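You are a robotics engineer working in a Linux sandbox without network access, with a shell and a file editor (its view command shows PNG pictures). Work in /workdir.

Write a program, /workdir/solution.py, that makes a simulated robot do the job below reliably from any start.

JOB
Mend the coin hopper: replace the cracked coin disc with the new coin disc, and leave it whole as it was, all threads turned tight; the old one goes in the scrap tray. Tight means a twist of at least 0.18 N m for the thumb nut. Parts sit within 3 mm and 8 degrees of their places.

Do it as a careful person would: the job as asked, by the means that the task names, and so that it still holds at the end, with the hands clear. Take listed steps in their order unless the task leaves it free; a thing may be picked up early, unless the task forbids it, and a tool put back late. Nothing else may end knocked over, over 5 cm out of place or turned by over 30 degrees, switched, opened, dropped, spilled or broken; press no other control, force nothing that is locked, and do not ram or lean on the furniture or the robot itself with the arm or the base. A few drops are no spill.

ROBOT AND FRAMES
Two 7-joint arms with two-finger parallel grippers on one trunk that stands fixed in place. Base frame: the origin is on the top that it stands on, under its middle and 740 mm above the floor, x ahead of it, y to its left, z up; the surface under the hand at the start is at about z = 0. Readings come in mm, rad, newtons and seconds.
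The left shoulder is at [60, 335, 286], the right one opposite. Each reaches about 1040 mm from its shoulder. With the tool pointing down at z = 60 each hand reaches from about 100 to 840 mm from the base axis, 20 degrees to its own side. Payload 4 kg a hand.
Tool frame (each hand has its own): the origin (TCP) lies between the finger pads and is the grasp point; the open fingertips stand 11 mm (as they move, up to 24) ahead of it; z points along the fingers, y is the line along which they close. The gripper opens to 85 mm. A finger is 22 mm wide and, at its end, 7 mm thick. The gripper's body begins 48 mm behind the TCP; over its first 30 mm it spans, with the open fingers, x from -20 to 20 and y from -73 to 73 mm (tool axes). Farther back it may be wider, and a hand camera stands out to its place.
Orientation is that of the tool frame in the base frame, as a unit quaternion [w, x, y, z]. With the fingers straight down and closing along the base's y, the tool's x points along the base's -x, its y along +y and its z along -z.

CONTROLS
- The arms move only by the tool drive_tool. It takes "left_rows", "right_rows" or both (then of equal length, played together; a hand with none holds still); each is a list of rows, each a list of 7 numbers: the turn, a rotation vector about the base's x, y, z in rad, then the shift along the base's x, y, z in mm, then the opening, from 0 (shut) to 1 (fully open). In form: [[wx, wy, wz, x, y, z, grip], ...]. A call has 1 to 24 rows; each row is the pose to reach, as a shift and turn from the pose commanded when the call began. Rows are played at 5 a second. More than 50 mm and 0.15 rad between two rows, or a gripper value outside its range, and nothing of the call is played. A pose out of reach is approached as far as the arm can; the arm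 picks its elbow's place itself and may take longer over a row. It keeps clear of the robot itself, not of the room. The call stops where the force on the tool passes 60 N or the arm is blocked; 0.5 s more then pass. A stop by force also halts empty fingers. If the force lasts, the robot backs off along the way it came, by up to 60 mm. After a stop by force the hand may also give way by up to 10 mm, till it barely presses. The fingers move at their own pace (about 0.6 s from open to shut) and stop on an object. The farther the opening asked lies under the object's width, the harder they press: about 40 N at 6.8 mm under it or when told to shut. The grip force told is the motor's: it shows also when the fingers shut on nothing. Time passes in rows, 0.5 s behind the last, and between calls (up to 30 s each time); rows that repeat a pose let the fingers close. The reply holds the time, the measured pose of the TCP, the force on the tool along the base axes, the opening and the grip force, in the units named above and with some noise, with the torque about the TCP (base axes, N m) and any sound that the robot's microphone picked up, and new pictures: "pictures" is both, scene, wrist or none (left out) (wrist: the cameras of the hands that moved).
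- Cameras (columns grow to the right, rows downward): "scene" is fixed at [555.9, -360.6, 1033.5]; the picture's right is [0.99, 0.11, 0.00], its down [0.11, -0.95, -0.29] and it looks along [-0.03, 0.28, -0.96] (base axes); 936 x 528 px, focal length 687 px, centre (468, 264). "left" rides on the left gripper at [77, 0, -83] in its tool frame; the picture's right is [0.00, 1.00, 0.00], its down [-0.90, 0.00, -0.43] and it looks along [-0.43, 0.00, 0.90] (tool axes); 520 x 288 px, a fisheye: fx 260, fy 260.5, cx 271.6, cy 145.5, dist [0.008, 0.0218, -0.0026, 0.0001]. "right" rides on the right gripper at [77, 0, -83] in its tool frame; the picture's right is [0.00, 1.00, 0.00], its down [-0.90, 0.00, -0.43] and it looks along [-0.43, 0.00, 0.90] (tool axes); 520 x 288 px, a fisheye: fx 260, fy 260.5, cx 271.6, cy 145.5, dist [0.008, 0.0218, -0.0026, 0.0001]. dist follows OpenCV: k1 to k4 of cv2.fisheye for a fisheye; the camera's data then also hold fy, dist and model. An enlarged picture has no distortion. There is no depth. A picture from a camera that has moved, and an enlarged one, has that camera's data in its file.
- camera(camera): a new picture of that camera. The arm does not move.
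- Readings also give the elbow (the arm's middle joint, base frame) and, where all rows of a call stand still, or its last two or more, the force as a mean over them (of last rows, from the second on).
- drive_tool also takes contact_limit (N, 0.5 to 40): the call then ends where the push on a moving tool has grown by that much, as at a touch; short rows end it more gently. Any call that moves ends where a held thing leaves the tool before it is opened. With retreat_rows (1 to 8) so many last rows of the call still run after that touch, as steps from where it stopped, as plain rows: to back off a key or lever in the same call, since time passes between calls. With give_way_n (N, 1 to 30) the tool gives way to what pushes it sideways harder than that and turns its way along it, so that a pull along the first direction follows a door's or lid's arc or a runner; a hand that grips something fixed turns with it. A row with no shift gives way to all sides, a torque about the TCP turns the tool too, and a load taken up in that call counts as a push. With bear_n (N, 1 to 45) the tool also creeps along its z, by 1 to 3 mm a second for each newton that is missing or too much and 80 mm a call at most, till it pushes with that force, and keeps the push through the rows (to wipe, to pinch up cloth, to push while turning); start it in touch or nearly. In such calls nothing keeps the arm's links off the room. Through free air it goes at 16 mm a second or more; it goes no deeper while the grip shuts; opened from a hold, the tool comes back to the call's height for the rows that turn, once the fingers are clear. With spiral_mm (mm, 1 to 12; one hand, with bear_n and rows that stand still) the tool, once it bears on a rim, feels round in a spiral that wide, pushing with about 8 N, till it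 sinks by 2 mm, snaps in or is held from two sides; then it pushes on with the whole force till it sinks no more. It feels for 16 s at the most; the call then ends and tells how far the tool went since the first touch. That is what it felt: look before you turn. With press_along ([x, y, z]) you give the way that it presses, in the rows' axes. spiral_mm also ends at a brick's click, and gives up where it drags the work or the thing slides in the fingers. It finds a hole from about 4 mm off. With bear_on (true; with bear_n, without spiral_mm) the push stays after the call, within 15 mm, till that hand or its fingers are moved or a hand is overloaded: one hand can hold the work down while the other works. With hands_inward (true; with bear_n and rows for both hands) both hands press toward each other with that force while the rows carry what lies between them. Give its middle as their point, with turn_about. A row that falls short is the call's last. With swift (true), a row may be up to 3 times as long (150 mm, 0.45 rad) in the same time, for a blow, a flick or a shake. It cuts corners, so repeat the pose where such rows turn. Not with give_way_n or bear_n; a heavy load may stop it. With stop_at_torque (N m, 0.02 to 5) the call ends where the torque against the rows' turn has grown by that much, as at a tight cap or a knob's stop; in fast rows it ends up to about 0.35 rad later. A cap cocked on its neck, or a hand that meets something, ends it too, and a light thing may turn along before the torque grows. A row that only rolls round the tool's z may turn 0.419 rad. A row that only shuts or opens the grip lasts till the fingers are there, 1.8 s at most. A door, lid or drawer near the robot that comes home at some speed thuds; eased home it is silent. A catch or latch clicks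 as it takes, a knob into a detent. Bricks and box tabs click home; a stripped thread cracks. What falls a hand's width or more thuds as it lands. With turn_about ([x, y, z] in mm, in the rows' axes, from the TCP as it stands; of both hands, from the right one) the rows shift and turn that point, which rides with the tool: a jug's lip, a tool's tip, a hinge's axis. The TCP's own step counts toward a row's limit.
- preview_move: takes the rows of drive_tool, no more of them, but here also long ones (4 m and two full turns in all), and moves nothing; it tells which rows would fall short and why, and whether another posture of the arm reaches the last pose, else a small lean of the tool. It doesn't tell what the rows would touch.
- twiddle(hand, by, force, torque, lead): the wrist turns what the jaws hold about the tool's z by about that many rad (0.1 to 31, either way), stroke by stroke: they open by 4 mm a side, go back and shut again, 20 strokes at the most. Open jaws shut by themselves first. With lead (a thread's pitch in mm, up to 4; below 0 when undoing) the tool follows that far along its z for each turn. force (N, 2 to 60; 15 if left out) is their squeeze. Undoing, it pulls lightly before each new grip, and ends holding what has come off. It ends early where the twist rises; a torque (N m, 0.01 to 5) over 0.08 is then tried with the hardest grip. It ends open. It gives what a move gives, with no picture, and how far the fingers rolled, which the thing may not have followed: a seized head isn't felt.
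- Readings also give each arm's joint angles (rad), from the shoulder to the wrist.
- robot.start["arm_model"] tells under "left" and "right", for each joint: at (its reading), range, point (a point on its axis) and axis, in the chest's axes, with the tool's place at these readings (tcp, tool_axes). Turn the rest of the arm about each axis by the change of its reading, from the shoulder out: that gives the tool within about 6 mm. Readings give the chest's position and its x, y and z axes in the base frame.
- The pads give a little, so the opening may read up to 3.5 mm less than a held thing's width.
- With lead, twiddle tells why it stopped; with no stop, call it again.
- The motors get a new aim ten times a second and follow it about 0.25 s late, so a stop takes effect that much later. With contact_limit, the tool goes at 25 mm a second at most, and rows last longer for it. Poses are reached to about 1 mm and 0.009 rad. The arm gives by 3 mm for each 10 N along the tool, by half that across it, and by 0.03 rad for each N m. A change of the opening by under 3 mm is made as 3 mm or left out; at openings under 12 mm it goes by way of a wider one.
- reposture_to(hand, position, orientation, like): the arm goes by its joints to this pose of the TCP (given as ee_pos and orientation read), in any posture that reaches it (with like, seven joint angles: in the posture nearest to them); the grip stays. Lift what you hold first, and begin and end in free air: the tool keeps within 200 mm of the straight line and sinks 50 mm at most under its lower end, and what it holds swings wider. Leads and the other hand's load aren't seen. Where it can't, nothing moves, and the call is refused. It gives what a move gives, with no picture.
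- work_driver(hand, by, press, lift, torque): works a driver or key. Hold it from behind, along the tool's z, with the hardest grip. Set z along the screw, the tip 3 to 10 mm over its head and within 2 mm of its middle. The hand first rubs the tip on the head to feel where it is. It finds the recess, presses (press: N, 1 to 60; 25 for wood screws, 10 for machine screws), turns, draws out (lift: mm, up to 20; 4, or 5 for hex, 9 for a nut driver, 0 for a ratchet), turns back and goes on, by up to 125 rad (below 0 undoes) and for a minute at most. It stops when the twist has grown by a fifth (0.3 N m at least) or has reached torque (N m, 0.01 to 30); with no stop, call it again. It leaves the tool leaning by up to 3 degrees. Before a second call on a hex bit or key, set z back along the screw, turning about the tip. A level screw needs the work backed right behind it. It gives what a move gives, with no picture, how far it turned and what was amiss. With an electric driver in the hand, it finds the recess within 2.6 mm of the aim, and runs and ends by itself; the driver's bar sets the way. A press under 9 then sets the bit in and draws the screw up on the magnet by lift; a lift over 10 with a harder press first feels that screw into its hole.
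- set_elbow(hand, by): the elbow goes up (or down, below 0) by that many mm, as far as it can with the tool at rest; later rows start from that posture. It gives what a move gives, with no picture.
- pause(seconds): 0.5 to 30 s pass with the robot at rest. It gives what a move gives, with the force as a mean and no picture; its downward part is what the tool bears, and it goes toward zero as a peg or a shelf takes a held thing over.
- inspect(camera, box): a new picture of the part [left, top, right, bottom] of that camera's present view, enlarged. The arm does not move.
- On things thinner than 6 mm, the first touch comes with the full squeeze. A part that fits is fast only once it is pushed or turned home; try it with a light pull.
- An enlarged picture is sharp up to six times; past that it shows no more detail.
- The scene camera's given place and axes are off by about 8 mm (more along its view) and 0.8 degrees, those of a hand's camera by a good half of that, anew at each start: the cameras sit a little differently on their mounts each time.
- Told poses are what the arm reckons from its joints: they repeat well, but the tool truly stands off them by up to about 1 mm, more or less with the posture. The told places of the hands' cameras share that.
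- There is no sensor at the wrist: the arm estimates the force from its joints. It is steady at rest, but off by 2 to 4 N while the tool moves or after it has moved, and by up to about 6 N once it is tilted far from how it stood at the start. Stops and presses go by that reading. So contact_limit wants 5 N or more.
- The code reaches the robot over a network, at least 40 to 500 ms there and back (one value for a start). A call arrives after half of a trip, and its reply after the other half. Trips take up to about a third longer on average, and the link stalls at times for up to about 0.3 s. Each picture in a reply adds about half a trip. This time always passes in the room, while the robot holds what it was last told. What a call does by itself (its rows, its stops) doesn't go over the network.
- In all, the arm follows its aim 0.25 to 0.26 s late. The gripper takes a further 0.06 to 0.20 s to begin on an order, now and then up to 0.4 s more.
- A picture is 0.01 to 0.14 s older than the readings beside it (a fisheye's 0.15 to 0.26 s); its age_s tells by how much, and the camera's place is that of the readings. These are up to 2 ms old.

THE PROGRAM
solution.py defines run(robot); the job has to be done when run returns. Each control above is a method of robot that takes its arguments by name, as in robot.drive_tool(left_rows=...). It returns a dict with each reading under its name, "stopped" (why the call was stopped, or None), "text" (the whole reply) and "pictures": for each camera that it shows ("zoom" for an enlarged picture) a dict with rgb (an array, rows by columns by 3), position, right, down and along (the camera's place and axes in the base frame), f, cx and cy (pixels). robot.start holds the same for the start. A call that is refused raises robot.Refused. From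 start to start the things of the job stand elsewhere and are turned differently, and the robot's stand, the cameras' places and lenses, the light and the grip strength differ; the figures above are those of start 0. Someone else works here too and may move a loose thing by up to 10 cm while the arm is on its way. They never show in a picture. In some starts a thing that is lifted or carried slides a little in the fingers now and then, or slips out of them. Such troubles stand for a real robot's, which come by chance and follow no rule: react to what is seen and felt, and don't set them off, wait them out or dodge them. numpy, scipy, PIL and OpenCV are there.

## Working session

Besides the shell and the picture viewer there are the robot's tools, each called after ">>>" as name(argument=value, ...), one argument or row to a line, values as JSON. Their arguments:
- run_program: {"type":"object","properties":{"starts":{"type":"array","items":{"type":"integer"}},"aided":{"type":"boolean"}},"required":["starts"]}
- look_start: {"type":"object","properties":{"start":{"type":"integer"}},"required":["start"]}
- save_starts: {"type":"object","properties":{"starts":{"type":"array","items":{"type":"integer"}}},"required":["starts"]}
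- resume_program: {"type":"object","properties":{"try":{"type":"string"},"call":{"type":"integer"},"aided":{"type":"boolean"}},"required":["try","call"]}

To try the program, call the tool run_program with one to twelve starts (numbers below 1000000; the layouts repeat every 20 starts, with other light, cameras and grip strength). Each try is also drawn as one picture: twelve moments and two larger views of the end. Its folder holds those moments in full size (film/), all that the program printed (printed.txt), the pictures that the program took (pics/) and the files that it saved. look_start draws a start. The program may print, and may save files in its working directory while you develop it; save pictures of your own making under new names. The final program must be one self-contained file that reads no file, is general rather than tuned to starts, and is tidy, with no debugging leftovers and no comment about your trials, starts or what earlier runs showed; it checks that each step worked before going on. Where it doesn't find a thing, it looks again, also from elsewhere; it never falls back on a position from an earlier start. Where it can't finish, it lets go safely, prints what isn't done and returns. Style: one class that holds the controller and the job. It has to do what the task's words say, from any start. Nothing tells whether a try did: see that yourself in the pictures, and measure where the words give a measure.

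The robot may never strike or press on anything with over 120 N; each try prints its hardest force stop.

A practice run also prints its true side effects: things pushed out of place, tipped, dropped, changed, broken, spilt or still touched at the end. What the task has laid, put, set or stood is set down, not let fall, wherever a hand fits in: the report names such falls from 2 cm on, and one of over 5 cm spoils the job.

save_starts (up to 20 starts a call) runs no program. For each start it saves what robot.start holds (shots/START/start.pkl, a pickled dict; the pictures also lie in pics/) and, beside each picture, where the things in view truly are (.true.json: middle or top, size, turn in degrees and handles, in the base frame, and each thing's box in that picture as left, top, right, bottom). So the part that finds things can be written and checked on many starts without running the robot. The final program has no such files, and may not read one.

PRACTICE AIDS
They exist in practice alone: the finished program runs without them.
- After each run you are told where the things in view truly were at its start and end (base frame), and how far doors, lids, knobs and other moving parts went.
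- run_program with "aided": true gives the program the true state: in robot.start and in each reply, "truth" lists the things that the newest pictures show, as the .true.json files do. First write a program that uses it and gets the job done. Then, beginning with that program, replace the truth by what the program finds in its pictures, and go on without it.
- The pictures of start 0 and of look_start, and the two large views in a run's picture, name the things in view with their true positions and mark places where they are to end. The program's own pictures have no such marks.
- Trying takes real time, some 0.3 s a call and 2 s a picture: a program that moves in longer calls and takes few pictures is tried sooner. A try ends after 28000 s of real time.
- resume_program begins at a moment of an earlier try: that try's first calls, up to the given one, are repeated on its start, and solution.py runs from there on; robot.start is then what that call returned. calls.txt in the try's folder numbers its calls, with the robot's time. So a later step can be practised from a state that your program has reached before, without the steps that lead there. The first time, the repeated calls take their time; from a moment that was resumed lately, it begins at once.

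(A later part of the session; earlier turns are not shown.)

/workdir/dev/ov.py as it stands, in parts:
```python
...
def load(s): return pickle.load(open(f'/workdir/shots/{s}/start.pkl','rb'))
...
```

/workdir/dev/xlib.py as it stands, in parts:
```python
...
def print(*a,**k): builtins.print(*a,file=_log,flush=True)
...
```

```bash
cd /workdir && cat dev/tail.py dev/drops.py dev/show.sh
```

```text
# ======================= DEBUG TAIL =======================
import builtins, time, traceback, sys, os
np.set_printoptions(precision=1, suppress=True, linewidth=220)
_log = open('log.txt', 'w')
def L(*a): builtins.print(*a, file=_log, flush=True)
def print(*a):
    L('>>>', *a)
    if not str(a[0]).startswith('Done'): builtins.print(*a)
NAMES = {'new coin disc': 'coin disc', 'bowl': 'hopper bowl', 'hopper': 'hopper bowl', 'first thumb nut': 'thumb nut', 'second thumb nut': 'thumb nut', 'leaflet': 'coin hopper leaflet'}
class Proxy:
    def __init__(s, robot):
        s.r = robot; s.start = robot.start; s.Refused = robot.Refused; s.n = 0; s.truth = robot.start.get('truth') or []; s.t = 0; s.pics = 0
    def __getattr__(s, name):
        def call(**k):
            r = getattr(s.r, name)(**k); s.n += 1
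            if r.get('truth'): s.truth = r['truth']
            s.t = r.get('t', s.t)
            st = '/'.join([f.name for f in traceback.extract_stack()[:-1] if f.name not in ('run', 'attempt', 'drive', 'play', 'wrapped', '<module>', '<genexpr>', '<listcomp>')][-3:])
            if name in ('camera', 'inspect'):
                s.pics += 1; L(s.n, name, k, st, 'pic', s.pics); return r
            h = 'left' if 'left_rows' in k or k.get('hand') == 'left' or (name == 'pause' and s.job.main.name == 'left') else 'right'
            rows = k.get(h + '_rows'); A = s.job.arms[h]
            ex = [l for l in r['text'].split('\n') if not l.startswith(('left', 'right', 'chest', 't:', 'stopped', 'truth'))]
            w, x, y, z = r[h + '_orientation']; P = motion([*r[h + '_ee_pos'], *Rotation.from_quat([x, y, z, w]).as_rotvec()])
            B = Record(shoulder=A.shoulder, pose=P, elbow=np.array(r[h + '_elbow'])); c = coordinates_of(B, P[None])[0]
            err = (P[:3, 3] - A.aim[:3, 3] - rows[-1][3:6]) if rows else ''
            L(s.n, f'{s.t:.0f}s', h[0], st, len(rows) if rows else name, {a: b for a, b in k.items() if 'rows' not in a and a != 'hand'} or '', P[:3, 3], f'r{c[3]:.2f} l{norm(c[4:]):.2f} sw{elbow_swing(B)[0]:.2f} j{r[h + "_joint angles"][0]:.1f},{r[h + "_joint angles"][1]:.1f},{r[h + "_joint angles"][2]:.1f}', 'e', err,
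              'F', r[h + '_wrist_force'], 'Tz', r[h + '_torque'][2], 'w', r[h + '_grip_width'], 'g', r[h + '_grasp_force'], 'STOP ' + r['stopped'][:260] if r['stopped'] else '', *[e[:200] for e in ex if not e.startswith('stops so')])
            if 'heard' in r['text']: L('   HEARD', repr(r.get('heard')))
            return r
        return call
def _truth(job, thing, pose):
    c = [t for t in job.robot.truth if t['name'] == NAMES.get(thing.name, thing.name) and 'centre' in t]
    if not c: return ''
    mid = carry(pose, (0, 0, thing.shape.height / 2 if thing.kind != 'hopper' else 81))
    t = min(c, key=lambda t: norm(mid - t['centre']))
    return f"err {mid - t['centre']} yaw {math.degrees(wrap(yaw_of(pose) - math.radians(t['yaw']), thing.shape.period or 1e-9)):.1f} tilt {t['tilt']}"
_fit = fit; _best = [0, 0]
def fit(*a, **k):
    r = _fit(*a, **k)
    if r.share > _best[0]: _best[:] = r.share, r.shown
    return r
def _wrap(name):
    f = getattr(HopperRepair, name)
    def wrapped(self, *a, **k):
        _best[:] = 0, 0; t = time.process_time()
        try: r = f(self, *a, **k)
        finally:
            if name == 'check_hold' and a[0].held:
                A = a[0]; L('   HOLD', A.held.name, f'share {_best[0]:.2f}/{_best[1]:.2f}', A.hold[:3, 3], f'lean {math.degrees(lean_of(A.pose @ A.hold)):.1f}', _truth(self, A.held, A.pose @ A.hold))
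        if name == 'sight':
            L('   SIGHT', a[0].name, f'share {_best[0]:.2f}/{_best[1]:.2f} cpu {time.process_time() - t:.1f}', *((r[1].pose[:3, 3], f'{math.degrees(yaw_of(r[1].pose)):.1f} lean {math.degrees(lean_of(r[1].pose)):.1f}', _truth(self, a[0], r[1].pose)) if r[1] else ('NONE',)))
        if name == 'spot_leaflet': L('   LEAFLET', r, _best, r and self.things.leaflet.pose[:2, 3], [t['centre'] for t in self.robot.truth if 'leaflet' in t['name']])
        if name == 'bears_twist': L('   TWIST', r)
        if name == 'calibrate': C = self.cameras[a[0].name].correction; L('   CAL', C[:3, 3], np.degrees(turn_between(ORIGIN, C)), a[1].pose[:3, 3], _truth(self, a[1], a[1].pose))
        return r
    setattr(HopperRepair, name, wrapped)
for _n in ('sight', 'check_hold', 'spot_leaflet', 'bears_twist', 'calibrate'): _wrap(_n)
def run(robot):
    p = Proxy(robot); p.job = HopperRepair(p)
    try: p.job.run()
    except Exception: L(traceback.format_exc()); raise
    builtins.print(f't {p.t:.0f} calls {p.n} pics {p.pics} cpu {time.process_time():.0f} main {p.job.main.name}')

# ======================= DROP INJECTION (experiments only) =======================
_play = HopperRepair.play
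_D = Record(rng=None, part=None, left=None, count={})
DROP_P = 0.6
def play(self, arm, poses, **options):
    D = _D
    if D.rng is None: D.rng = np.random.default_rng(int(abs(self.robot.start['left_ee_pos'][0] * 10)))
    part = arm.held
    if part is not D.part:
        D.part, D.left = part, None
        if part is not None and D.count.get((part.name, part.seated), 0) < 1 and D.rng.random() < DROP_P:
            D.left = int(D.rng.integers(2, 13))
    free = part is not None and not part.seated and not options and gap(poses[-1], arm.aim) > 8
    if free and D.left is not None:
        if D.left >= len(poses): D.left -= len(poses)
        else:
            k = D.left; D.left = None; key = (part.name, False); D.count[key] = D.count.get(key, 0) + 0.5
            rows = [[*turn_between(arm.aim, p), *(p - arm.aim)[:3, 3], (0 if i < k - 1 else part.width + 8) / 85] for i, p in enumerate(poses[:k + 2])]
            self.read(self.robot.drive_tool(**{f"{arm.name}_rows": np.array(rows).tolist()})); arm.aim = poses[:k + 2][-1]
            self.robot.pause(seconds=2)
            for cam in ('scene', arm.name):
                self.robot.camera(camera=cam)
                L('   DROP', part.name, cam, 'from', carry(inv(self.things.hopper.pose), (arm.pose @ arm.hold)[:3, 3]).round(), 'to',
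                  [(carry(inv(self.things.hopper.pose), t['centre']).round(), t['tilt']) for t in self.robot.truth if t['name'] == NAMES.get(part.name, part.name) and 'centre' in t])
            return _play(self, arm, [arm.aim])
    return _play(self, arm, poses, **options)
HopperRepair.play = play
#!/bin/bash
# show.sh run [grep-v]: compact log
grep -v "raise_elbow" /workdir/runs/$1/log.txt | sed -E 's/ Tz \S+//; s/\{.camera.*\} //; s/  +/ /g; s/stopped in row ([0-9]+) \((left|right) hand\)//; s/; the commanded pose is now the measured one//; s/\[ /[/g' | cut -c1-${W:-200}
```

```bash
cd /workdir && tail -n 45 src/50_job.py; ls runs | tail -10
```

```text
            self.play(arm, [raised(arm.aim, (arm.pose - arm.aim)[2, 3] - 0.3)])

    def settle(self, arm, goal, tolerance):
        """Go to a pose close by, and correct what the arm falls short."""
        for _ in range(4):
            if gap(arm.pose, goal) > tolerance or norm(turn_between(arm.pose, goal)) > 0.015:
                self.slide(arm, goal, 12, rest=1)
                self.trim(arm)

    def trim(self, arm):
        """In free air, count a part of what the hand is off its aim as lasting."""
        arm.aim = between(arm.aim, arm.pose, [0.4])[0]

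    def set_jaws(self, arm, opening):
        arm.opening = opening
        self.play(arm, [arm.aim])

    def play(self, arm, poses, **options):
        """Pass through poses, and notice a lost part or a stop that wasn't asked for."""
        rows = [[*turn_between(arm.aim, pose), *(pose - arm.aim)[:3, 3], arm.opening / FULL_OPENING]
                for pose in poses]
        reply = self.read(self.robot.drive_tool(**{f"{arm.name}_rows": np.array(rows).tolist()},
                                                **options))
        self.snapped |= "snap" in str(reply.get("heard"))
        short = "out of reach" in reply["text"]
        arm.aim = arm.pose if reply["stopped"] or short or "bear_n" in options else poses[-1]
        part = arm.held
        if part is not None and arm.width < max(2, part.width - 8):
            arm.held, part.pose, part.seated, part.lost = None, arm.pose @ arm.hold, False, True
            raise InterruptedError(f"the {part.name} slipped out of the fingers")
        if short or reply["stopped"] and not options:
            raise InterruptedError(reply["stopped"] or f"the {arm.name} arm falls short")
        return reply

    def read(self, reply):
        for name, arm in self.arms.items():
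            w, x, y, z = reply[f"{name}_orientation"]
            arm.pose = motion([*reply[f"{name}_ee_pos"], *Rotation.from_quat([x, y, z, w]).as_rotvec()])
            arm.width, arm.torque = reply[f"{name}_grip_width"], reply[f"{name}_torque"]
            arm.joints, arm.elbow = reply[f"{name}_joint angles"], np.array(reply[f"{name}_elbow"])
        return reply


def run(robot):
    HopperRepair(robot).run()
027_start75
028_start61
030_start0
030_start40
030_start43
030_start45
030_start53
030_start56
030_start59
030_start75
```

>>> run_program(
  starts=[56,75,67,55,0,3],
  aided=true,
)

```text
start 56: the program ran to its end; ended at 948 s after 493 calls; force stops 0; side effects: none; picture: runs/031_start56/film.png
truly, at the start (base frame, mm): coin disc middle [597.0, -34.0, 10.0], turned -163.0 degrees; stirrer middle [400.0, -20.0, 72.0], turned 0.0 degrees; hopper bowl middle [400.0, -20.0, 81.0], turned 0.0 degrees; spindle cap middle [400.0, -20.0, 89.0], turned 0.0 degrees; thumb nut middle [312.0, -20.0, 67.0], turned 0.0 degrees; thumb nut middle [488.0, -20.0, 67.0], turned 0.0 degrees; cracked coin disc middle [400.0, -20.0, 56.0], turned 0.0 degrees; scrap top [754.0, 32.0, 4.0], turned -15.0 degrees; coin hopper leaflet middle [391.0, 205.0, 133.0], turned 5.0 degrees
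truly, at the end (base frame, mm): 
Trouble: the first thumb nut slipped out of the fingers.
Trouble: the second thumb nut slipped out of the fingers.
Trouble: the bowl slipped out of the fingers.
Trouble: the spindle cap slipped out of the fingers.
Trouble: the cracked coin disc slipped out of the fingers.
Trouble: the new coin disc slipped out of the fingers.
Trouble: the new coin disc can't be found.
Stopped: the new coin disc can't be found. Not done: fit the new coin disc; fit the stirrer; fit the spindle cap; fit the bowl; fit the first thumb nut; fit the second thumb nut; clear the hands
t 948 calls 493 pics 232 cpu 268 main right

start 75: the program ran to its end; ended at 390 s after 242 calls; force stops 0; side effects: none; picture: runs/031_start75/film.png
truly, at the start (base frame, mm): coin disc middle [156.0, 46.0, 10.0], turned 170.0 degrees; stirrer middle [339.0, 156.0, 72.0], turned -135.0 degrees; hopper bowl middle [339.0, 156.0, 81.0], turned -135.0 degrees; spindle cap middle [339.0, 156.0, 89.0], turned -135.0 degrees; thumb nut middle [402.0, 218.0, 67.0], turned -135.0 degrees; thumb nut middle [277.0, 93.0, 67.0], turned -135.0 degrees; cracked coin disc middle [339.0, 156.0, 56.0], turned -135.0 degrees; scrap top [79.0, -120.0, 4.0], turned -150.0 degrees; coin hopper leaflet middle [503.0, 10.0, 133.0], turned -142.0 degrees
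truly, at the end (base frame, mm): coin disc middle [156.0, 46.0, 10.0], turned 170.0 degrees; stirrer middle [340.0, 156.0, 72.0], turned -138.0 degrees; hopper bowl middle [339.0, 156.0, 81.0], turned -135.0 degrees; spindle cap middle [339.0, 156.0, 89.0], turned -135.0 degrees; thumb nut middle [366.0, 156.0, 60.0], turned 58.0 degrees; cracked coin disc middle [339.0, 156.0, 56.0], turned -136.0 degrees; scrap top [79.0, -120.0, 4.0], turned -150.0 degrees; coin hopper leaflet middle [503.0, 10.0, 133.0], turned -142.0 degrees
Trouble: the first thumb nut slipped out of the fingers.
Trouble: the first thumb nut can't be found.
Stopped: the first thumb nut can't be found. Not done: take off the first thumb nut; take off the second thumb nut; take off the bowl; take off the spindle cap; take off the stirrer; lay the cracked disc in the scrap tray; fit the new coin disc; fit the stirrer; fit the spindle cap; fit the bowl; fit the first thumb nut; fit the second thumb nut; clear the hands
t 390 calls 242 pics 100 cpu 43 main left

start 67: the program ran to its end; ended at 771 s after 520 calls; force stops 0; side effects: none; picture: runs/031_start67/film.png
truly, at the start (base frame, mm): coin disc middle [154.0, -219.0, 10.0], turned 38.0 degrees; stirrer middle [180.0, 0.0, 72.0], turned -90.0 degrees; hopper bowl middle [180.0, 0.0, 81.0], turned -90.0 degrees; spindle cap middle [180.0, 0.0, 89.0], turned -90.0 degrees; thumb nut middle [180.0, 88.0, 67.0], turned -90.0 degrees; thumb nut middle [180.0, -88.0, 67.0], turned -90.0 degrees; cracked coin disc middle [180.0, 0.0, 56.0], turned -90.0 degrees; scrap top [338.0, -316.0, 4.0], turned -88.0 degrees; coin hopper leaflet middle [484.0, -10.0, 133.0], turned -89.0 degrees; scrap tray middle [338.0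, -316.0, 18.0], turned -88.0 degrees
truly, at the end (base frame, mm): coin disc middle [154.0, -219.0, 10.0], turned 38.0 degrees; stirrer middle [361.0, 479.0, 7.0], turned -9.0 degrees; hopper bowl middle [450.0, 329.0, 27.0], turned -35.0 degrees; thumb nut middle [364.0, 236.0, 9.0], turned 73.0 degrees; thumb nut middle [299.0, -183.0, 9.0], turned -67.0 degrees; cracked coin disc middle [290.0, -150.0, 21.0], turned -54.0 degrees; scrap top [338.0, -316.0, 4.0], turned -88.0 degrees; coin hopper leaflet middle [484.0, -10.0, 133.0], turned -89.0 degrees; scrap tray middle [338.0, -316.0, 18.0], turned -88.0 degrees
Trouble: the second thumb nut slipped out of the fingers.
Trouble: the spindle cap slipped out of the fingers.
Trouble: the cracked coin disc slipped out of the fingers.
Trouble: the cracked coin disc slipped out of the fingers.
Trouble: the cracked coin disc can't be found.
Stopped: the cracked coin disc can't be found. Not done: lay the cracked disc in the scrap tray; fit the new coin disc; fit the stirrer; fit the spindle cap; fit the bowl; fit the first thumb nut; fit the second thumb nut; clear the hands
t 771 calls 520 pics 175 cpu 135 main left

start 55: the program ran to its end; ended at 604 s after 363 calls; force stops 0; side effects: none; picture: runs/031_start55/film.png
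truly, at the start (base frame, mm): coin disc middle [156.0, 46.0, 10.0], turned 170.0 degrees; stirrer middle [339.0, 156.0, 72.0], turned -135.0 degrees; hopper bowl middle [339.0, 156.0, 81.0], turned -135.0 degrees; spindle cap middle [339.0, 156.0, 89.0], turned -135.0 degrees; thumb nut middle [402.0, 218.0, 67.0], turned -135.0 degrees; thumb nut middle [277.0, 93.0, 67.0], turned -135.0 degrees; cracked coin disc middle [339.0, 156.0, 56.0], turned -135.0 degrees; scrap top [79.0, -120.0, 4.0], turned -150.0 degrees; coin hopper leaflet middle [503.0, 10.0, 133.0], turned -142.0 degrees; scrap tray middle [79.0, -120.0, 18.0], turned -150.0 degrees
truly, at the end (base frame, mm): coin disc middle [156.0, 46.0, 10.0], turned 170.0 degrees; stirrer middle [339.0, 156.0, 72.0], turned -135.0 degrees; hopper bowl middle [339.0, 156.0, 81.0], turned -135.0 degrees; spindle cap middle [339.0, 156.0, 89.0], turned -135.0 degrees; thumb nut middle [402.0, 218.0, 67.0], turned -135.0 degrees; thumb nut middle [353.0, 24.0, 11.0], turned 142.0 degrees; cracked coin disc middle [339.0, 156.0, 56.0], turned -135.0 degrees; scrap top [79.0, -120.0, 4.0], turned -150.0 degrees; coin hopper leaflet middle [505.0, 9.0, 133.0], turned -141.0 degrees
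Trouble: the first thumb nut slipped out of the fingers.
Trouble: the left arm falls short.
Trouble: the first thumb nut can't be found.
Stopped: the first thumb nut can't be found. Not done: take off the first thumb nut; take off the second thumb nut; take off the bowl; take off the spindle cap; take off the stirrer; lay the cracked disc in the scrap tray; fit the new coin disc; fit the stirrer; fit the spindle cap; fit the bowl; fit the first thumb nut; fit the second thumb nut; clear the hands
t 604 calls 363 pics 149 cpu 50 main left

start 0: the program ran to its end; ended at 475 s after 290 calls; force stops 0; side effects: none; picture: runs/031_start0/film.png
truly, at the start (base frame, mm): coin disc middle [713.0, -104.0, 10.0], turned 101.0 degrees; stirrer middle [500.0, -20.0, 72.0], turned 0.0 degrees; hopper bowl middle [500.0, -20.0, 81.0], turned 0.0 degrees; spindle cap middle [500.0, -20.0, 89.0], turned 0.0 degrees; thumb nut middle [412.0, -20.0, 67.0], turned 0.0 degrees; thumb nut middle [588.0, -20.0, 67.0], turned 0.0 degrees; cracked coin disc middle [500.0, -20.0, 56.0], turned 0.0 degrees; scrap top [757.0, 100.0, 4.0], turned 23.0 degrees; coin hopper leaflet middle [409.0, 181.0, 133.0], turned -2.0 degrees
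truly, at the end (base frame, mm): coin disc middle [713.0, -104.0, 10.0], turned 101.0 degrees; stirrer middle [500.0, -20.0, 72.0], turned 0.0 degrees; hopper bowl middle [500.0, -21.0, 81.0], turned 0.0 degrees; spindle cap middle [500.0, -20.0, 89.0], turned 0.0 degrees; thumb nut middle [373.0, -98.0, 13.0], turned -19.0 degrees; thumb nut middle [501.0, -199.0, 9.0], turned -56.0 degrees; cracked coin disc middle [500.0, -20.0, 56.0], turned 0.0 degrees; scrap top [757.0, 100.0, 4.0], turned 23.0 degrees; coin hopper leaflet middle [409.0, 181.0, 133.0], turned -2.0 degrees; scrap tray middle [757.0, 100.0, 18.0], turned 23.0 degrees
Trouble: the second thumb nut slipped out of the fingers.
Trouble: the second thumb nut can't be found.
Stopped: the second thumb nut can't be found. Not done: take off the second thumb nut; take off the bowl; take off the spindle cap; take off the stirrer; lay the cracked disc in the scrap tray; fit the new coin disc; fit the stirrer; fit the spindle cap; fit the bowl; fit the first thumb nut; fit the second thumb nut; clear the hands
t 475 calls 290 pics 135 cpu 47 main right

start 3: the program ran to its end; ended at 698 s after 293 calls; force stops 0; side effects: none; picture: runs/031_start3/film.png
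truly, at the start (base frame, mm): coin disc middle [430.0, -99.0, 10.0], turned -29.0 degrees; stirrer middle [600.0, 20.0, 72.0], turned 180.0 degrees; hopper bowl middle [600.0, 20.0, 81.0], turned 180.0 degrees; spindle cap middle [600.0, 20.0, 89.0], turned 180.0 degrees; thumb nut middle [688.0, 20.0, 67.0], turned 180.0 degrees; thumb nut middle [512.0, 20.0, 67.0], turned 180.0 degrees; cracked coin disc middle [600.0, 20.0, 56.0], turned 180.0 degrees; scrap top [255.0, 64.0, 4.0], turned 168.0 degrees; scrap tray middle [255.0, 64.0, 18.0], turned 168.0 degrees; coin hopper leaflet middle [711.0, -293.0, 133.0], turned 175.0 degrees
truly, at the end (base frame, mm): coin disc middle [429.0, -101.0, 10.0], turned -29.0 degrees; stirrer middle [600.0, 20.0, 72.0], turned 180.0 degrees; hopper bowl middle [455.0, -131.0, 39.0], turned -180.0 degrees; spindle cap middle [600.0, 20.0, 89.0], turned 180.0 degrees; thumb nut middle [463.0, 195.0, 9.0], turned 6.0 degrees; thumb nut middle [600.0, 168.0, 9.0], turned -172.0 degrees; cracked coin disc middle [600.0, 20.0, 56.0], turned 180.0 degrees; scrap top [255.0, 64.0, 4.0], turned 168.0 degrees; coin hopper leaflet middle [711.0, -293.0, 133.0], turned 175.0 degrees; scrap tray middle [255.0, 64.0, 18.0], turned 168.0 degrees
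Trouble: the first thumb nut slipped out of the fingers.
Trouble: the second thumb nut slipped out of the fingers.
Trouble: the bowl slipped out of the fingers.
Trouble: the bowl can't be found.
Stopped: the bowl can't be found. Not done: take off the bowl; take off the spindle cap; take off the stirrer; lay the cracked disc in the scrap tray; fit the new coin disc; fit the stirrer; fit the spindle cap; fit the bowl; fit the first thumb nut; fit the second thumb nut; clear the hands
t 698 calls 293 pics 148 cpu 262 main left
```

```bash
cd /workdir; for r in runs/031_*; do echo == $r; grep -E "DROP|Trouble" $r/log.txt | grep -v "DROP.* scene " | sed 's/array//g' | cut -c1-200; done
```

```text
== runs/031_start0
   DROP second thumb nut right from [-112. -104.  113.] to [(([-128.,  -78.,   13.]), 90), (([   0., -179.,    9.]), 0)]
>>> Trouble: the second thumb nut slipped out of the fingers.
>>> Trouble: the second thumb nut can't be found.
== runs/031_start3
   DROP first thumb nut left from [  -0. -150.   25.] to [(([-88.,  -1.,  67.]), 0), (([  -1., -149.,    9.]), 0)]
>>> Trouble: the first thumb nut slipped out of the fingers.
   DROP second thumb nut left from [  91. -180.   26.] to [(([ 136., -176.,    9.]), 180), (([  -1., -149.,    9.]), 0)]
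>>> Trouble: the second thumb nut slipped out of the fingers.
   DROP bowl left from [198. 201. 145.] to [(([145., 150.,  39.]), 12)]
>>> Trouble: the bowl slipped out of the fingers.
>>> Trouble: the bowl can't be found.
== runs/031_start55
   DROP first thumb nut left from [  7.  16. 372.] to [(([-88.,  -0.,  67.]), 0), (([ 84., 102.,  11.]), 39)]
>>> Trouble: the first thumb nut slipped out of the fingers.
>>> Trouble: the left arm falls short.
>>> Trouble: the first thumb nut can't be found.
== runs/031_start56
   DROP first thumb nut right from [  61. -114.   85.] to [(([-87.,   0.,  67.]), 0), (([ 76., -73.,   9.]), 0)]
>>> Trouble: the first thumb nut slipped out of the fingers.
>>> Trouble: the second thumb nut slipped out of the fingers.
   DROP bowl right from [ 133. -146.  144.] to [(([  1.,  -2., 170.]), 3)]
>>> Trouble: the bowl slipped out of the fingers.
   DROP spindle cap right from [  90. -151.   25.] to [(([ 1., -0., 89.]), 0)]
>>> Trouble: the spindle cap slipped out of the fingers.
   DROP cracked coin disc right from [212.  54. 131.] to [(([ 1., -0., 56.]), 0)]
>>> Trouble: the cracked coin disc slipped out of the fingers.
   DROP new coin disc right from [ -0.  -0. 108.] to [(([198., -15.,  10.]), 0)]
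>>> Trouble: the new coin disc slipped out of the fingers.
>>> Trouble: the new coin disc can't be found.
== runs/031_start67
   DROP second thumb nut left from [-297.  246.   85.] to [(([-236.,  184.,    9.]), 0), (([181., 119.,   9.]), 0)]
>>> Trouble: the second thumb nut slipped out of the fingers.
   DROP spindle cap left from [-60. 149.  25.] to [(([-64., 155.,  10.]), 0)]
>>> Trouble: the spindle cap slipped out of the fingers.
   DROP cracked coin disc left from [172.  83. 133.] to [(([117.,  97.,  10.]), 0)]
>>> Trouble: the cracked coin disc slipped out of the fingers.
   DROP cracked coin disc left from [217. 131.  79.] to [(([150., 110.,  21.]), 17)]
>>> Trouble: the cracked coin disc slipped out of the fingers.
>>> Trouble: the cracked coin disc can't be found.
== runs/031_start75
   DROP first thumb nut left from [-104.   28.  137.] to [(([-89.,  -1.,  67.]), 0), (([-20.,  17.,  60.]), 60)]
>>> Trouble: the first thumb nut slipped out of the fingers.
>>> Trouble: the first thumb nut can't be found.
```

```bash
cd /workdir && grep -c unwind runs/031_*/log.txt; grep -n "reposture_to" runs/031_*/log.txt | cut -c1-220; bash dev/show.sh 031_start55 | grep -B14 -A6 "falls short"
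```

```text
runs/031_start0/log.txt:0
runs/031_start3/log.txt:0
runs/031_start55/log.txt:24
runs/031_start56/log.txt:0
runs/031_start67/log.txt:0
runs/031_start75/log.txt:3
runs/031_start55/log.txt:19:14 34s l calibrate/travel/unwind reposture_to {'position': [289.9, 571.9, 400.0], 'orientation': [1.6085896577662669e-16, -0.62262062830536, 0.7825231973725473, -0.0009993910566699197], 'like'
runs/031_start55/log.txt:27:21 58s l calibrate/travel/unwind reposture_to {'position': [265.3, 592.9, 400.0], 'orientation': [0.000999956502838227, 0.8889613310231325, -0.4579800782998816, 0.0009999565028381695], 'like':
runs/031_start55/log.txt:36:29 81s l calibrate/travel/unwind reposture_to {'position': [265.3, 593.4, 399.5], 'orientation': [0.001000014500315138, 0.9690140508056059, 0.24700358157789956, 0.0], 'like': [-0.8994152053569
runs/031_start55/log.txt:46:38 104s l calibrate/travel/unwind reposture_to {'position': [289.6, 571.7, 399.9], 'orientation': [0.0009995088620616606, 0.8245948112009835, 0.5657220159269779, -0.0009995088620617985], 'like
runs/031_start55/log.txt:58:46 127s l reach_for_nut/travel/unwind reposture_to {'position': [289.8, 571.8, 399.6], 'orientation': [0.0020005282091799543, 0.242063913310785, 0.9702561814523201, -0.0020005282091800415], 'l
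runs/031_start55/log.txt:131:108 288s l find/travel/unwind reposture_to {'position': [312.0, 548.1, 399.7], 'orientation': [0.0010000755085515136, 0.41003095850609483, 0.9120688637989234, -0.002000151017102902], 'like': 
runs/031_start55/log.txt:150:123 314s l find/travel/unwind reposture_to {'position': [290.2, 571.6, 399.8], 'orientation': [0.0010002180713119737, 0.9212008436782696, 0.3890848297403332, 0.0010002180713119106], 'like': [
runs/031_start55/log.txt:169:138 337s l find/travel/unwind reposture_to {'position': [289.8, 571.6, 399.6], 'orientation': [0.000999829043848853, 0.9208425493849319, 0.3899333271011113, 0.0], 'like': [-0.7999768903217092
runs/031_start55/log.txt:192:154 360s l find/travel/unwind reposture_to {'position': [289.9, 572.0, 400.3], 'orientation': [0.0010002185716395026, 0.9212013044799465, 0.38908502436775155, 0.0], 'like': [-0.80060367378591
runs/031_start75/log.txt:19:14 34s l calibrate/travel/unwind reposture_to {'position': [289.8, 571.4, 400.1], 'orientation': [0.0010000125002344823, -0.6220077751457842, 0.7830097876835196, 0.0010000125002343802], 'like'
129 camera recover/find/picture pic 29
130 inspect spot/sight/zoom pic 30
 SIGHT first thumb nut share 0.31/1.00 cpu 0.1 NONE
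131 camera recover/find/picture pic 31
132 inspect spot/sight/zoom pic 32
 SIGHT first thumb nut share 0.41/1.00 cpu 0.1 NONE
133 inspect spot/sight/zoom pic 33
 SIGHT first thumb nut share 0.27/1.00 cpu 0.1 NONE
134 inspect spot/sight/zoom pic 34
 SIGHT first thumb nut share 0.34/1.00 cpu 0.1 NONE
136 326s l park/take_route/follow 4 [379.9 155. 400.1] r0.00 l0.00 sw-0.21 j2.7,-0.2,2.0 e [0.3 0.1 0.1] F [-0.6, -0.2, -2.6] w 85.1 g 0.1 
137 329s l park/take_route/follow 14 [289.8 571.6 399.6] r0.00 l0.00 sw0.04 j1.7,-0.0,2.5 e [-0.1 -0.1 -0.4] F [2.4, -0.8, -1.9] w 85.1 g 0.1 
138 337s l find/travel/unwind reposture_to {'position': [289.8, 571.6, 399.6], 'orientation': [0.000999829043848853, 0.9208425493849319, 0.3899333271011113, 0.0], 'like': [-0.7999768903217092, 0.05, 0
139 341s l travel/take_route/follow 21 [497.2 45.5 241.3] r0.00 l0.00 sw-1.22 j3.1,-1.0,1.6 e [1.5 5.7 1.3] F [0.3, -0.8, -1.4] w 85.1 g 0.1 
>>> Trouble: the left arm falls short.
140 camera recover/find/picture pic 35
141 inspect spot/sight/zoom pic 36
 SIGHT first thumb nut share 0.29/1.00 cpu 0.1 NONE
142 inspect spot/sight/zoom pic 37
 SIGHT first thumb nut share 0.39/1.00 cpu 0.1 NONE
143 inspect spot/sight/zoom pic 38
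```

View /workdir/runs/031_start56/film.png

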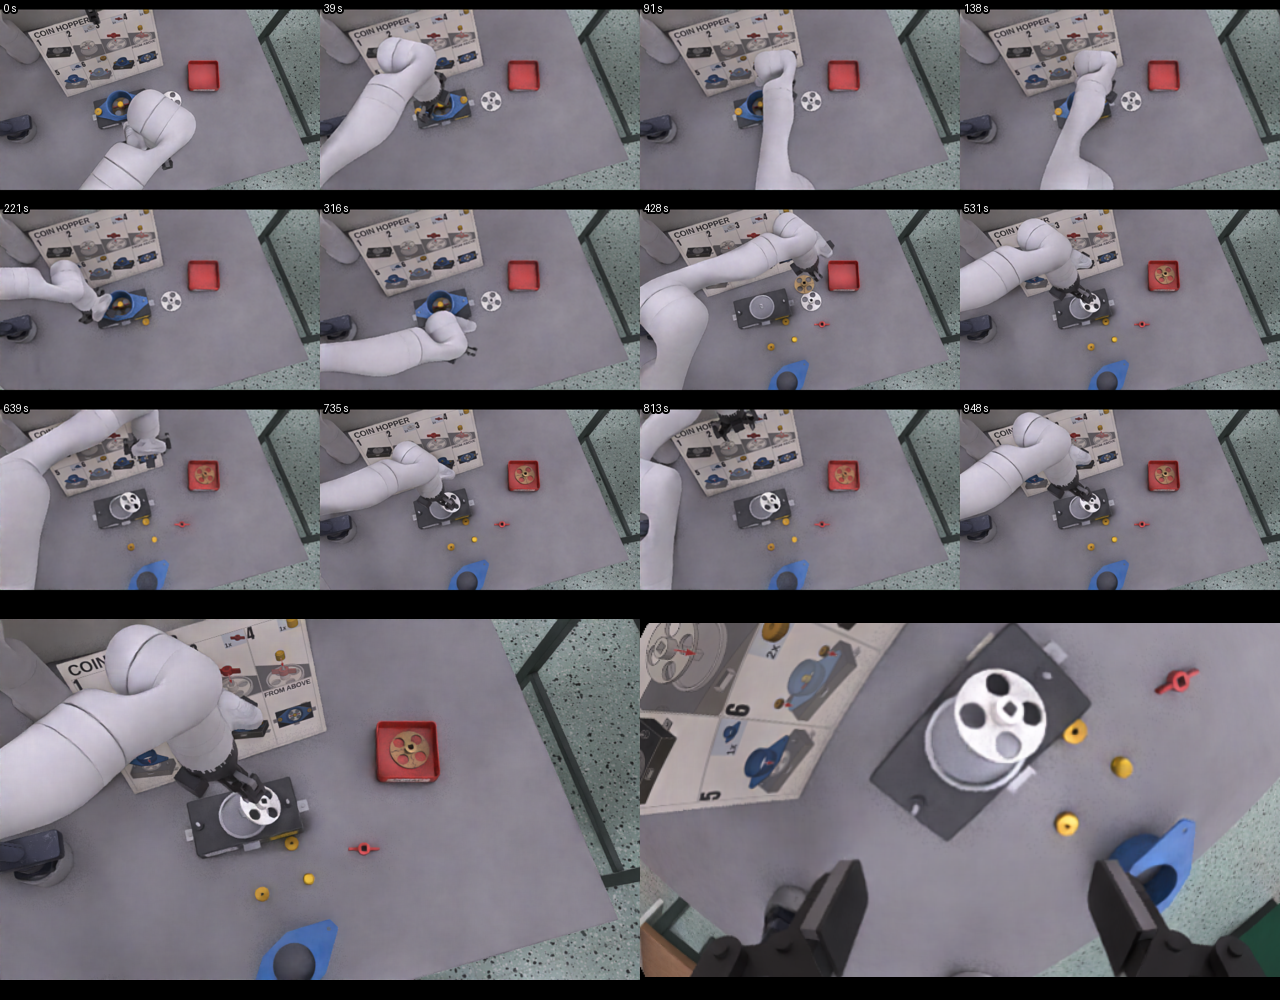

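```bash
cd /workdir && grep "reposture_to" runs/031_start55/log.txt runs/031_start75/log.txt | sed -E "s/'orientation': \[[^]]*\], //" | cut -c1-330 | head -12; sed -n 1,32p runs/031_start55/log.txt | sed -E "s/\{'position.*\} //" | cut -c1-150; grep -n "reposture" runs/031_start55/calls.txt | head -2 | cut -c1-600
```

```text
runs/031_start55/log.txt:14 34s l calibrate/travel/unwind reposture_to {'position': [289.9, 571.9, 400.0], 'like': [-0.8003927550226715, 0.05, 0, 1.5, 0, 1.6, 2.597810207513382]} [289.8 572.  399.6] r-2.60 l0.00 sw-0.02 j1.2,-0.1,2.0 e  F [0.1, 0.2, -1.3] Tz 0.15 w 85.1 g 0.0 
runs/031_start55/log.txt:21 58s l calibrate/travel/unwind reposture_to {'position': [265.3, 592.9, 400.0], 'like': [-0.8984716398775947, 0.05, 0, 1.5, 0, 1.6, 1.8499159525437923]} [265.7 593.3 400.4] r-1.85 l0.00 sw-0.00 j1.3,-0.0,2.2 e  F [-0.5, 0.4, -2.0] Tz 0.24 w 85.1 g 0.1 
runs/031_start55/log.txt:29 81s l calibrate/travel/unwind reposture_to {'position': [265.3, 593.4, 399.5], 'like': [-0.8994152053569344, 0.05, 0, 1.5, 0, 1.6, 0.4002413544829652]} [265.4 593.7 399. ] r-0.40 l0.00 sw-0.00 j1.3,-0.0,2.2 e  F [0.5, 0.6, -0.1] Tz 0.16 w 85.1 g 0.0 
runs/031_start55/log.txt:38 104s l calibrate/travel/unwind reposture_to {'position': [289.6, 571.7, 399.9], 'like': [-0.8006232360791375, 0.05, 0, 1.5, 0, 1.6, -0.4019953155605639]} [289.3 572.  400.1] r0.40 l0.00 sw-0.00 j1.3,-0.0,2.1 e  F [0.5, -0.2, -2.0] Tz 0.0 w 85.1 g 0.1 
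runs/031_start55/log.txt:46 127s l reach_for_nut/travel/unwind reposture_to {'position': [289.8, 571.8, 399.6], 'like': [-0.8003991812304357, 0.05, 0, 1.5, 0, 1.6, -1.8522065487466062]} [289.9 571.9 399.3] r1.85 l0.01 sw0.00 j1.4,-0.0,2.2 e  F [0.7, -0.2, -1.5] Tz 0.17 w 85.1 g 0.1 
runs/031_start55/log.txt:108 288s l find/travel/unwind reposture_to {'position': [312.0, 548.1, 399.7], 'like': [-0.701954445797338, 0.05, 0, 1.5, 0, 1.6, -1.5946599496574567]} [312.5 548.5 399.6] r1.59 l0.00 sw0.00 j1.4,-0.0,2.1 e  F [2.1, -0.5, -1.3] Tz -0.02 w 34.7 g 0.0 
runs/031_start55/log.txt:123 314s l find/travel/unwind reposture_to {'position': [290.2, 571.6, 399.8], 'like': [-0.7991076728952798, 0.05, 0, 1.5, 0, 1.6, -0.00016903547245133294]} [290.  571.9 399.7] r-0.00 l0.01 sw-0.00 j1.3,-0.0,2.1 e  F [0.9, -0.5, -0.9] Tz 0.21 w 85.1 g 0.2 
runs/031_start55/log.txt:138 337s l find/travel/unwind reposture_to {'position': [289.8, 571.6, 399.6], 'like': [-0.7999768903217092, 0.05, 0, 1.5, 0, 1.6, -0.0011419077875485725]} [290.2 571.8 399. ] r0.00 l0.00 sw-0.00 j1.3,-0.0,2.1 e  F [0.6, -0.8, -1.2] Tz 0.05 w 85.1 g 0.0 
runs/031_start55/log.txt:154 360s l find/travel/unwind reposture_to {'position': [289.9, 572.0, 400.3], 'like': [-0.8006036737859104, 0.05, 0, 1.5, 0, 1.6, 0.001326965418179074]} [289.7 571.5 400.8] r-0.00 l0.00 sw0.01 j-0.6,0.0,0.3 e  F [1.9, -0.8, -1.1] Tz 0.07 w 85.1 g 0.2 
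runs/031_start75/log.txt:14 34s l calibrate/travel/unwind reposture_to {'position': [289.8, 571.4, 400.1], 'like': [-0.7995542318802996, 0.05, 0, 1.5, 0, 1.6, 2.598536752835622]} [289.5 571.6 400. ] r-2.60 l0.01 sw0.00 j-0.7,0.0,0.1 e  F [1.8, -1.5, 0.2] Tz 0.09 w 85.3 g 0.1 
1 camera {'camera': 'scene'} _run_code/survey/picture pic 1
2 camera {'camera': 'left'} _run_code/survey/picture pic 2
3 camera {'camera': 'right'} _run_code/survey/picture pic 3
4 inspect {'camera': 'scene', 'box': [345, 172, 493, 276]} spot/sight/zoom pic 4
   SIGHT hopper share 0.90/0.83 cpu 2.2 [344.7 167.4  21.8] 45.1 lean 0.8 err [ 4.7 11.  21.8] yaw 0.1 tilt 0
   LEAFLET True [np.float64(0.8125), np.float64(0.8786127167630058)] [458.5  93.3] [[503.0, 10.0, 133.0]]
>>> Done: find the hopper.
5 camera {'camera': 'scene'} _run_code/prepare/picture pic 5
6 inspect {'camera': 'scene', 'box': [492, 297, 572, 375]} spot/sight/zoom pic 6
   SIGHT new coin disc share 0.91/0.99 cpu 0.4 [161.8  57.4  17. ] -9.8 lean 0.6 err [ 5.7 11.4 16.5] yaw 0.2 tilt 0
7 inspect {'camera': 'scene', 'box': [595, 277, 737, 417]} spot/sight/zoom pic 7
   SIGHT scrap tray share 0.80/1.00 cpu 0.2 [  87.1 -116.5    0.6] 30.1 lean 0.5 err [7.9 3.4 0.1] yaw 0.1 tilt 0
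8 19s r park/take_route/follow 3  [374.7 -31.3 399.9] r2.37 l0.00 sw0.07 j0.7,0.3,-0.1 e [-0.3  0.2 -0.1] F [-0.6, 0.4, -0.6] Tz -0.04 w 85.1 g 0.0 
9 21s r park/take_route/follow 10  [ 348.7 -306.2  399.6] r2.38 l0.00 sw0.01 j0.2,-0.1,0.1 e [ 0.1 -0.2 -0.4] F [-1.0, 2.0, -0.6] Tz 0.09 w 85.1 g 0.1
10 23s l unwind/park/raise_elbow set_elbow {'by': 300} [418.4 347.4 334.8] r3.11 l0.00 sw-0.31 j2.0,-0.3,1.8 e  F [2.0, -0.7, -2.5] Tz 0.05 w 85.1 g 0
11 25s l unwind/park/raise_elbow set_elbow {'by': 300} [418.4 347.5 334.8] r3.11 l0.00 sw-0.19 j2.1,-0.2,2.0 e  F [-2.1, 1.9, -0.7] Tz 0.11 w 85.1 g 0
12 26s l unwind/park/raise_elbow set_elbow {'by': 300} [418.4 347.5 334.7] r3.11 l0.00 sw-0.19 j2.1,-0.2,2.0 e  F [-2.0, 1.8, -0.7] Tz 0.11 w 85.1 g 0
13 29s l park/take_route/follow 13  [289.9 571.9 400. ] r-2.60 l0.00 sw-0.05 j1.1,-0.1,1.8 e [-0.   0.2  0. ] F [2.0, -2.3, -2.2] Tz -0.04 w 85.1 g 0.
14 34s l calibrate/travel/unwind reposture_to [289.8 572.  399.6] r-2.60 l0.00 sw-0.02 j1.2,-0.1,2.0 e  F [0.1, 0.2, -1.3] Tz 0.15 w 85.1 g 0.0 
15 38s l travel/take_route/follow 16  [394.8 125.6 245.4] r-1.85 l0.00 sw-0.46 j2.8,-0.4,2.0 e [-0.5  0.4 -0.2] F [1.4, 0.8, -1.4] Tz 0.1 w 85.1 g 0.1
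16 40s l take_route/follow/raise_elbow set_elbow {'by': 300} [395.3 125.1 245.7] r-1.85 l0.00 sw-0.27 j3.0,-0.3,2.3 e  F [0.3, -0.9, -1.2] Tz 0.03 w 8
17 40s l take_route/follow/raise_elbow set_elbow {'by': 300} [395.2 125.1 245.6] r-1.85 l0.00 sw-0.27 j3.0,-0.3,2.3 e  F [0.4, -1.0, -1.2] Tz 0.02 w 8
18 inspect {'camera': 'left', 'box': [229, 0, 426, 217]} calibrate/sight/zoom pic 8
   SIGHT hopper share 0.94/0.81 cpu 5.2 [341.6 158.5   1.7] -135.1 lean 0.4 err [2.2 2.1 1.7] yaw -0.1 tilt 0
19 47s l unwind/park/raise_elbow set_elbow {'by': 300} [395.2 125.1 245.6] r-1.85 l0.00 sw-0.27 j3.0,-0.3,2.3 e  F [0.3, -0.9, -1.2] Tz 0.02 w 85.1 g 
20 51s l park/take_route/follow 17  [265.3 592.9 400. ] r-1.85 l0.00 sw0.04 j1.6,-0.0,2.5 e [ 0.2 -0.6  0. ] F [2.2, -1.5, -2.4] Tz 0.11 w 85.1 g 0.1 
21 58s l calibrate/travel/unwind reposture_to [265.7 593.3 400.4] r-1.85 l0.00 sw-0.00 j1.3,-0.0,2.2 e  F [-0.5, 0.4, -2.0] Tz 0.24 w 85.1 g 0.1 
22 62s l travel/take_route/follow 13  [339.3 126.6 399.7] r-0.40 l0.01 sw-0.19 j2.6,-0.2,1.8 e [-1.  -0.5 -0.7] F [0.1, 0.0, -2.3] Tz 0.1 w 85.1 g 0.1
23 64s l travel/take_route/follow 8  [299.9 157.1 185.8] r-0.40 l0.00 sw-0.27 j2.7,-0.3,2.0 e [-0.1  0.  -0.3] F [-0.6, -0.7, -1.5] Tz 0.14 w 85.1 g 0
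24 65s l take_route/follow/raise_elbow set_elbow {'by': 300} [300.  157.1 185.9] r-0.40 l0.00 sw-0.18 j2.8,-0.2,2.1 e  F [0.2, 0.4, -1.7] Tz 0.15 w 85
25 inspect {'camera': 'left', 'box': [102, 8, 376, 205]} calibrate/sight/zoom pic 9
   SIGHT hopper share 0.91/0.80 cpu 2.2 [338.3 155.4   0.1] -135.1 lean 0.1 err [-0.8 -0.6  0.1] yaw -0.1 tilt 0
14:14 34.2 s reposture_to
21:21 58.1 s reposture_to
```

```bash
cd /workdir && python3 -c "
import pickle,numpy as np
for n in (55,75,47,66,67,6,0):
    s=pickle.load(open(f'shots/{n}/start.pkl','rb'))
    print(n, s['left_joint angles'], s['right_joint angles'])
for j in s['arm_model']['left']['joints'] if 'joints' in s['arm_model']['left'] else s['arm_model']['left'].items(): print(j)
"; grep -l reposture runs/*/log.txt
```

```text
55 [2.053, -0.716, 1.293, 1.67, 0.688, 1.676, 2.384] [0.675, 0.321, -0.112, 1.524, 0.037, 1.299, 2.351]
75 [1.976, -0.674, 1.302, 1.693, 0.648, 1.637, 2.449] [0.733, 0.304, -0.04, 1.4, 0.012, 1.438, 2.368]
47 [0.494, 0.424, -0.195, 1.065, 0.08, 1.658, 2.477] [1.988, -0.712, 1.342, 1.791, 0.689, 1.55, 2.41]
66 [2.204, -0.592, 1.34, 1.782, 0.576, 1.52, 2.201] [0.466, 0.227, -0.276, 1.548, 0.063, 1.374, 2.396]
67 [0.515, 0.686, -0.155, 0.796, 0.098, 1.665, 2.513] [1.637, -0.403, 1.068, 1.71, 0.354, 1.63, 2.555]
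6 [2.231, -0.716, 1.408, 1.442, 0.723, 1.773, 2.443] [0.513, 0.443, -0.194, 1.122, 0.084, 1.583, 2.452]
0 [0.012, 0.215, -0.445, 1.581, 0.094, 1.367, 2.674] [-0.182, 0.344, -0.803, 1.628, 0.257, 1.279, 2.475]
('at', [0.01292, 0.21398, -0.44523, 1.58144, 0.0939, 1.36677, 2.67367])
('range', [[-3.05433, 3.05433], [-2.19911, 2.19911], [-3.05433, 3.05433], [0.03491, 2.53073], [-3.05433, 3.05433], [-2.04204, 2.04204], [-3.05433, 3.05433]])
('point', [[60.0, 330.0, -128.3], [60.1, 335.4, 0.0], [104.8, 341.2, 205.6], [146.8, 334.9, 411.8], [326.2, 237.1, 370.2], [418.7, 190.1, 348.8], [418.7, 190.0, 181.4]])
('axis', [[0.0, 0.0, -1.0], [0.0129, 0.9999, 0.0], [0.2124, -0.0027, 0.9772], [0.4324, 0.897, -0.0915], [0.874, -0.4419, -0.2021], [0.4513, 0.8924, 0.0004], [0.0006, 0.0002, -1.0]])
('slides', [False, False, False, False, False, False, False])
('tcp', [418.8, 190.0, 39.3])
('tool_axes', [[-1.0, 0.0003, -0.0006], [0.0003, 1.0, 0.0002], [0.0006, 0.0002, -1.0]])
runs/012_start20/log.txt
runs/012_start21/log.txt
runs/012_start22/log.txt
runs/012_start24/log.txt
runs/012_start25/log.txt
runs/012_start28/log.txt
runs/012_start30/log.txt
runs/012_start31/log.txt
runs/012_start32/log.txt
runs/012_start34/log.txt
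runs/012_start36/log.txt
runs/012_start37/log.txt
runs/023_start55/log.txt
runs/024_start55/log.txt
runs/025_start55/log.txt
runs/026_start55/log.txt
runs/030_start75/log.txt
runs/031_start55/log.txt
runs/031_start75/log.txt
```

```bash
cd /workdir && for r in 023_start55 024_start55 025_start55 026_start55 030_start75 031_start75 031_start55; do echo == $r; grep -B1 "reposture_to" runs/$r/log.txt | sed -E "s/\{'position.*'like': \[([-0-9.]{1,5})[0-9]*, ([^]]{0,22}).*\} /like \1 \2 /; s/ e .*//" | grep -v '^--' | cut -c1-170 | tail -6; done; grep -n "unwind" -A16 src_bak_027/50_job.py | head -60
```

```text
== 023_start55
8 473s l travel/follow/raise_elbow set_elbow {'by': 300} [278.1 107.6 399.5] r0.30 l0.00 sw-0.02 j1.4,-0.0,0.6
9 476s l _run_code/recover/unwind reposture_to {'position': [278.0362761544414, 107.65624644449946, 400.0], 'orientation': [0.0, 0.9681595158733463, -0.25033408042831073,
== 024_start55
8 472s l travel/follow/raise_elbow set_elbow {'by': 300} [278.1 107.5 399.2] r0.31 l0.00 sw-0.09 j1.9,-0.1,1.1
9 476s l _run_code/recover/unwind reposture_to {'position': [278.03443761962814, 107.6544831937685, 400.0], 'orientation': [0.0, 0.9681595158733463, -0.2503340804283108, 
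== 025_start55
8 473s l travel/follow/raise_elbow set_elbow {'by': 300} [278.2 107.7 399.5] r0.30 l0.00 sw-0.02 j1.4,-0.0,0.6
9 476s l _run_code/recover/unwind reposture_to {'position': [278.0362761544414, 107.65624644449946, 400.0], 'orientation': [0.0, 0.9681595158733463, -0.25033408042831073,
== 026_start55
8 474s l travel/follow/raise_elbow set_elbow {'by': 300} [278.2 107.5 399.5] r0.30 l0.00 sw-0.03 j1.4,-0.0,0.6
9 476s l _run_code/recover/unwind reposture_to {'position': [278.1223996208291, 107.73887533576857, 400.0], 'orientation': [0.0, 0.9681595158733463, -0.25033408042831085,
== 030_start75
220 476s l take_route/follow/raise_elbow set_elbow {'by': 300} [276.  105.6 400. ] r0.31 l0.00 sw-0.07 j1.9,-0.1,1.0
221 480s l _run_code/recover/unwind reposture_to {'position': [275.7905181078279, 105.52352561808172, 400.0], 'orientation': [0.0, 0.969188874173315, -0.24631874914155844
== 031_start75
13 28s l take_route/follow/raise_elbow set_elbow {'by': 300} [289.8 571.4 400.1] r-2.60 l0.00 sw-0.07 j1.0,-0.1,1.8
14 34s l calibrate/travel/unwind reposture_to like -0.79 0.05, 0, 1.5, 0, 1.6,  [289.5 571.6 400. ] r-2.60 l0.01 sw0.00 j-0.7,0.0,0.1
== 031_start55
122 306s l park/take_route/follow 14  [290.2 571.6 399.8] r0.00 l0.00 sw0.04 j1.7,-0.0,2.5
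123 314s l find/travel/unwind reposture_to like -0.79 0.05, 0, 1.5, 0, 1.6,  [290.  571.9 399.7] r-0.00 l0.01 sw-0.00 j1.3,-0.0,2.1
137 329s l park/take_route/follow 14  [289.8 571.6 399.6] r0.00 l0.00 sw0.04 j1.7,-0.0,2.5
138 337s l find/travel/unwind reposture_to like -0.79 0.05, 0, 1.5, 0, 1.6,  [290.2 571.8 399. ] r0.00 l0.00 sw-0.00 j1.3,-0.0,2.1
153 354s l unwind/park/raise_elbow set_elbow {'by': 300} [289.9 572.  400.3] r-0.00 l0.00 sw-0.13 j1.0,-0.1,1.7
154 360s l find/travel/unwind reposture_to like -0.80 0.05, 0, 1.5, 0, 1.6,  [289.7 571.5 400.8] r-0.00 l0.00 sw0.01 j-0.6,0.0,0.3
544:                self.unwind(arm)
545-            if arm.held is not None:
546-                self.set_aside(arm, self.main)
547-        for part in self.parts():
548-            if part.lost and not self.find_on_hopper(part):
549-                self.find(part)
550-
551:    def unwind(self, arm):
552-        """Turn the shoulder's joints back, in a pose in which that hardly moves the arm."""
553-        bearing, _, _, roll = self.coordinates(arm)[:4]
554-        roll, side = np.clip(roll, -2.6, 2.6), 1 if arm.name == "right" else -1
555-        pose = poses_at(arm, np.array([[bearing, 315, PARKED, roll, 0, 0]]))[0]
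556-        self.make_way(arm, pose)
557-        self.travel(arm, pose)
558-        self.read(self.robot.reposture_to(
559-            hand=arm.name, position=pose[:3, 3].tolist(),
560-            orientation=np.roll(Rotation.from_matrix(pose[:3, :3]).as_quat(), 1).tolist(),
561-            like=[side * bearing, 0, 0, 1.5, 0, 1.6, side * roll]))
562-        arm.aim = arm.pose
563-
564-    def find_on_hopper(self, part):
565-        """Look whether a part that was lost over its seat has fallen back onto it."""
566-        arm = self.main
567-        if norm((part.pose - part.seat)[:2, 3]) > 20:
```

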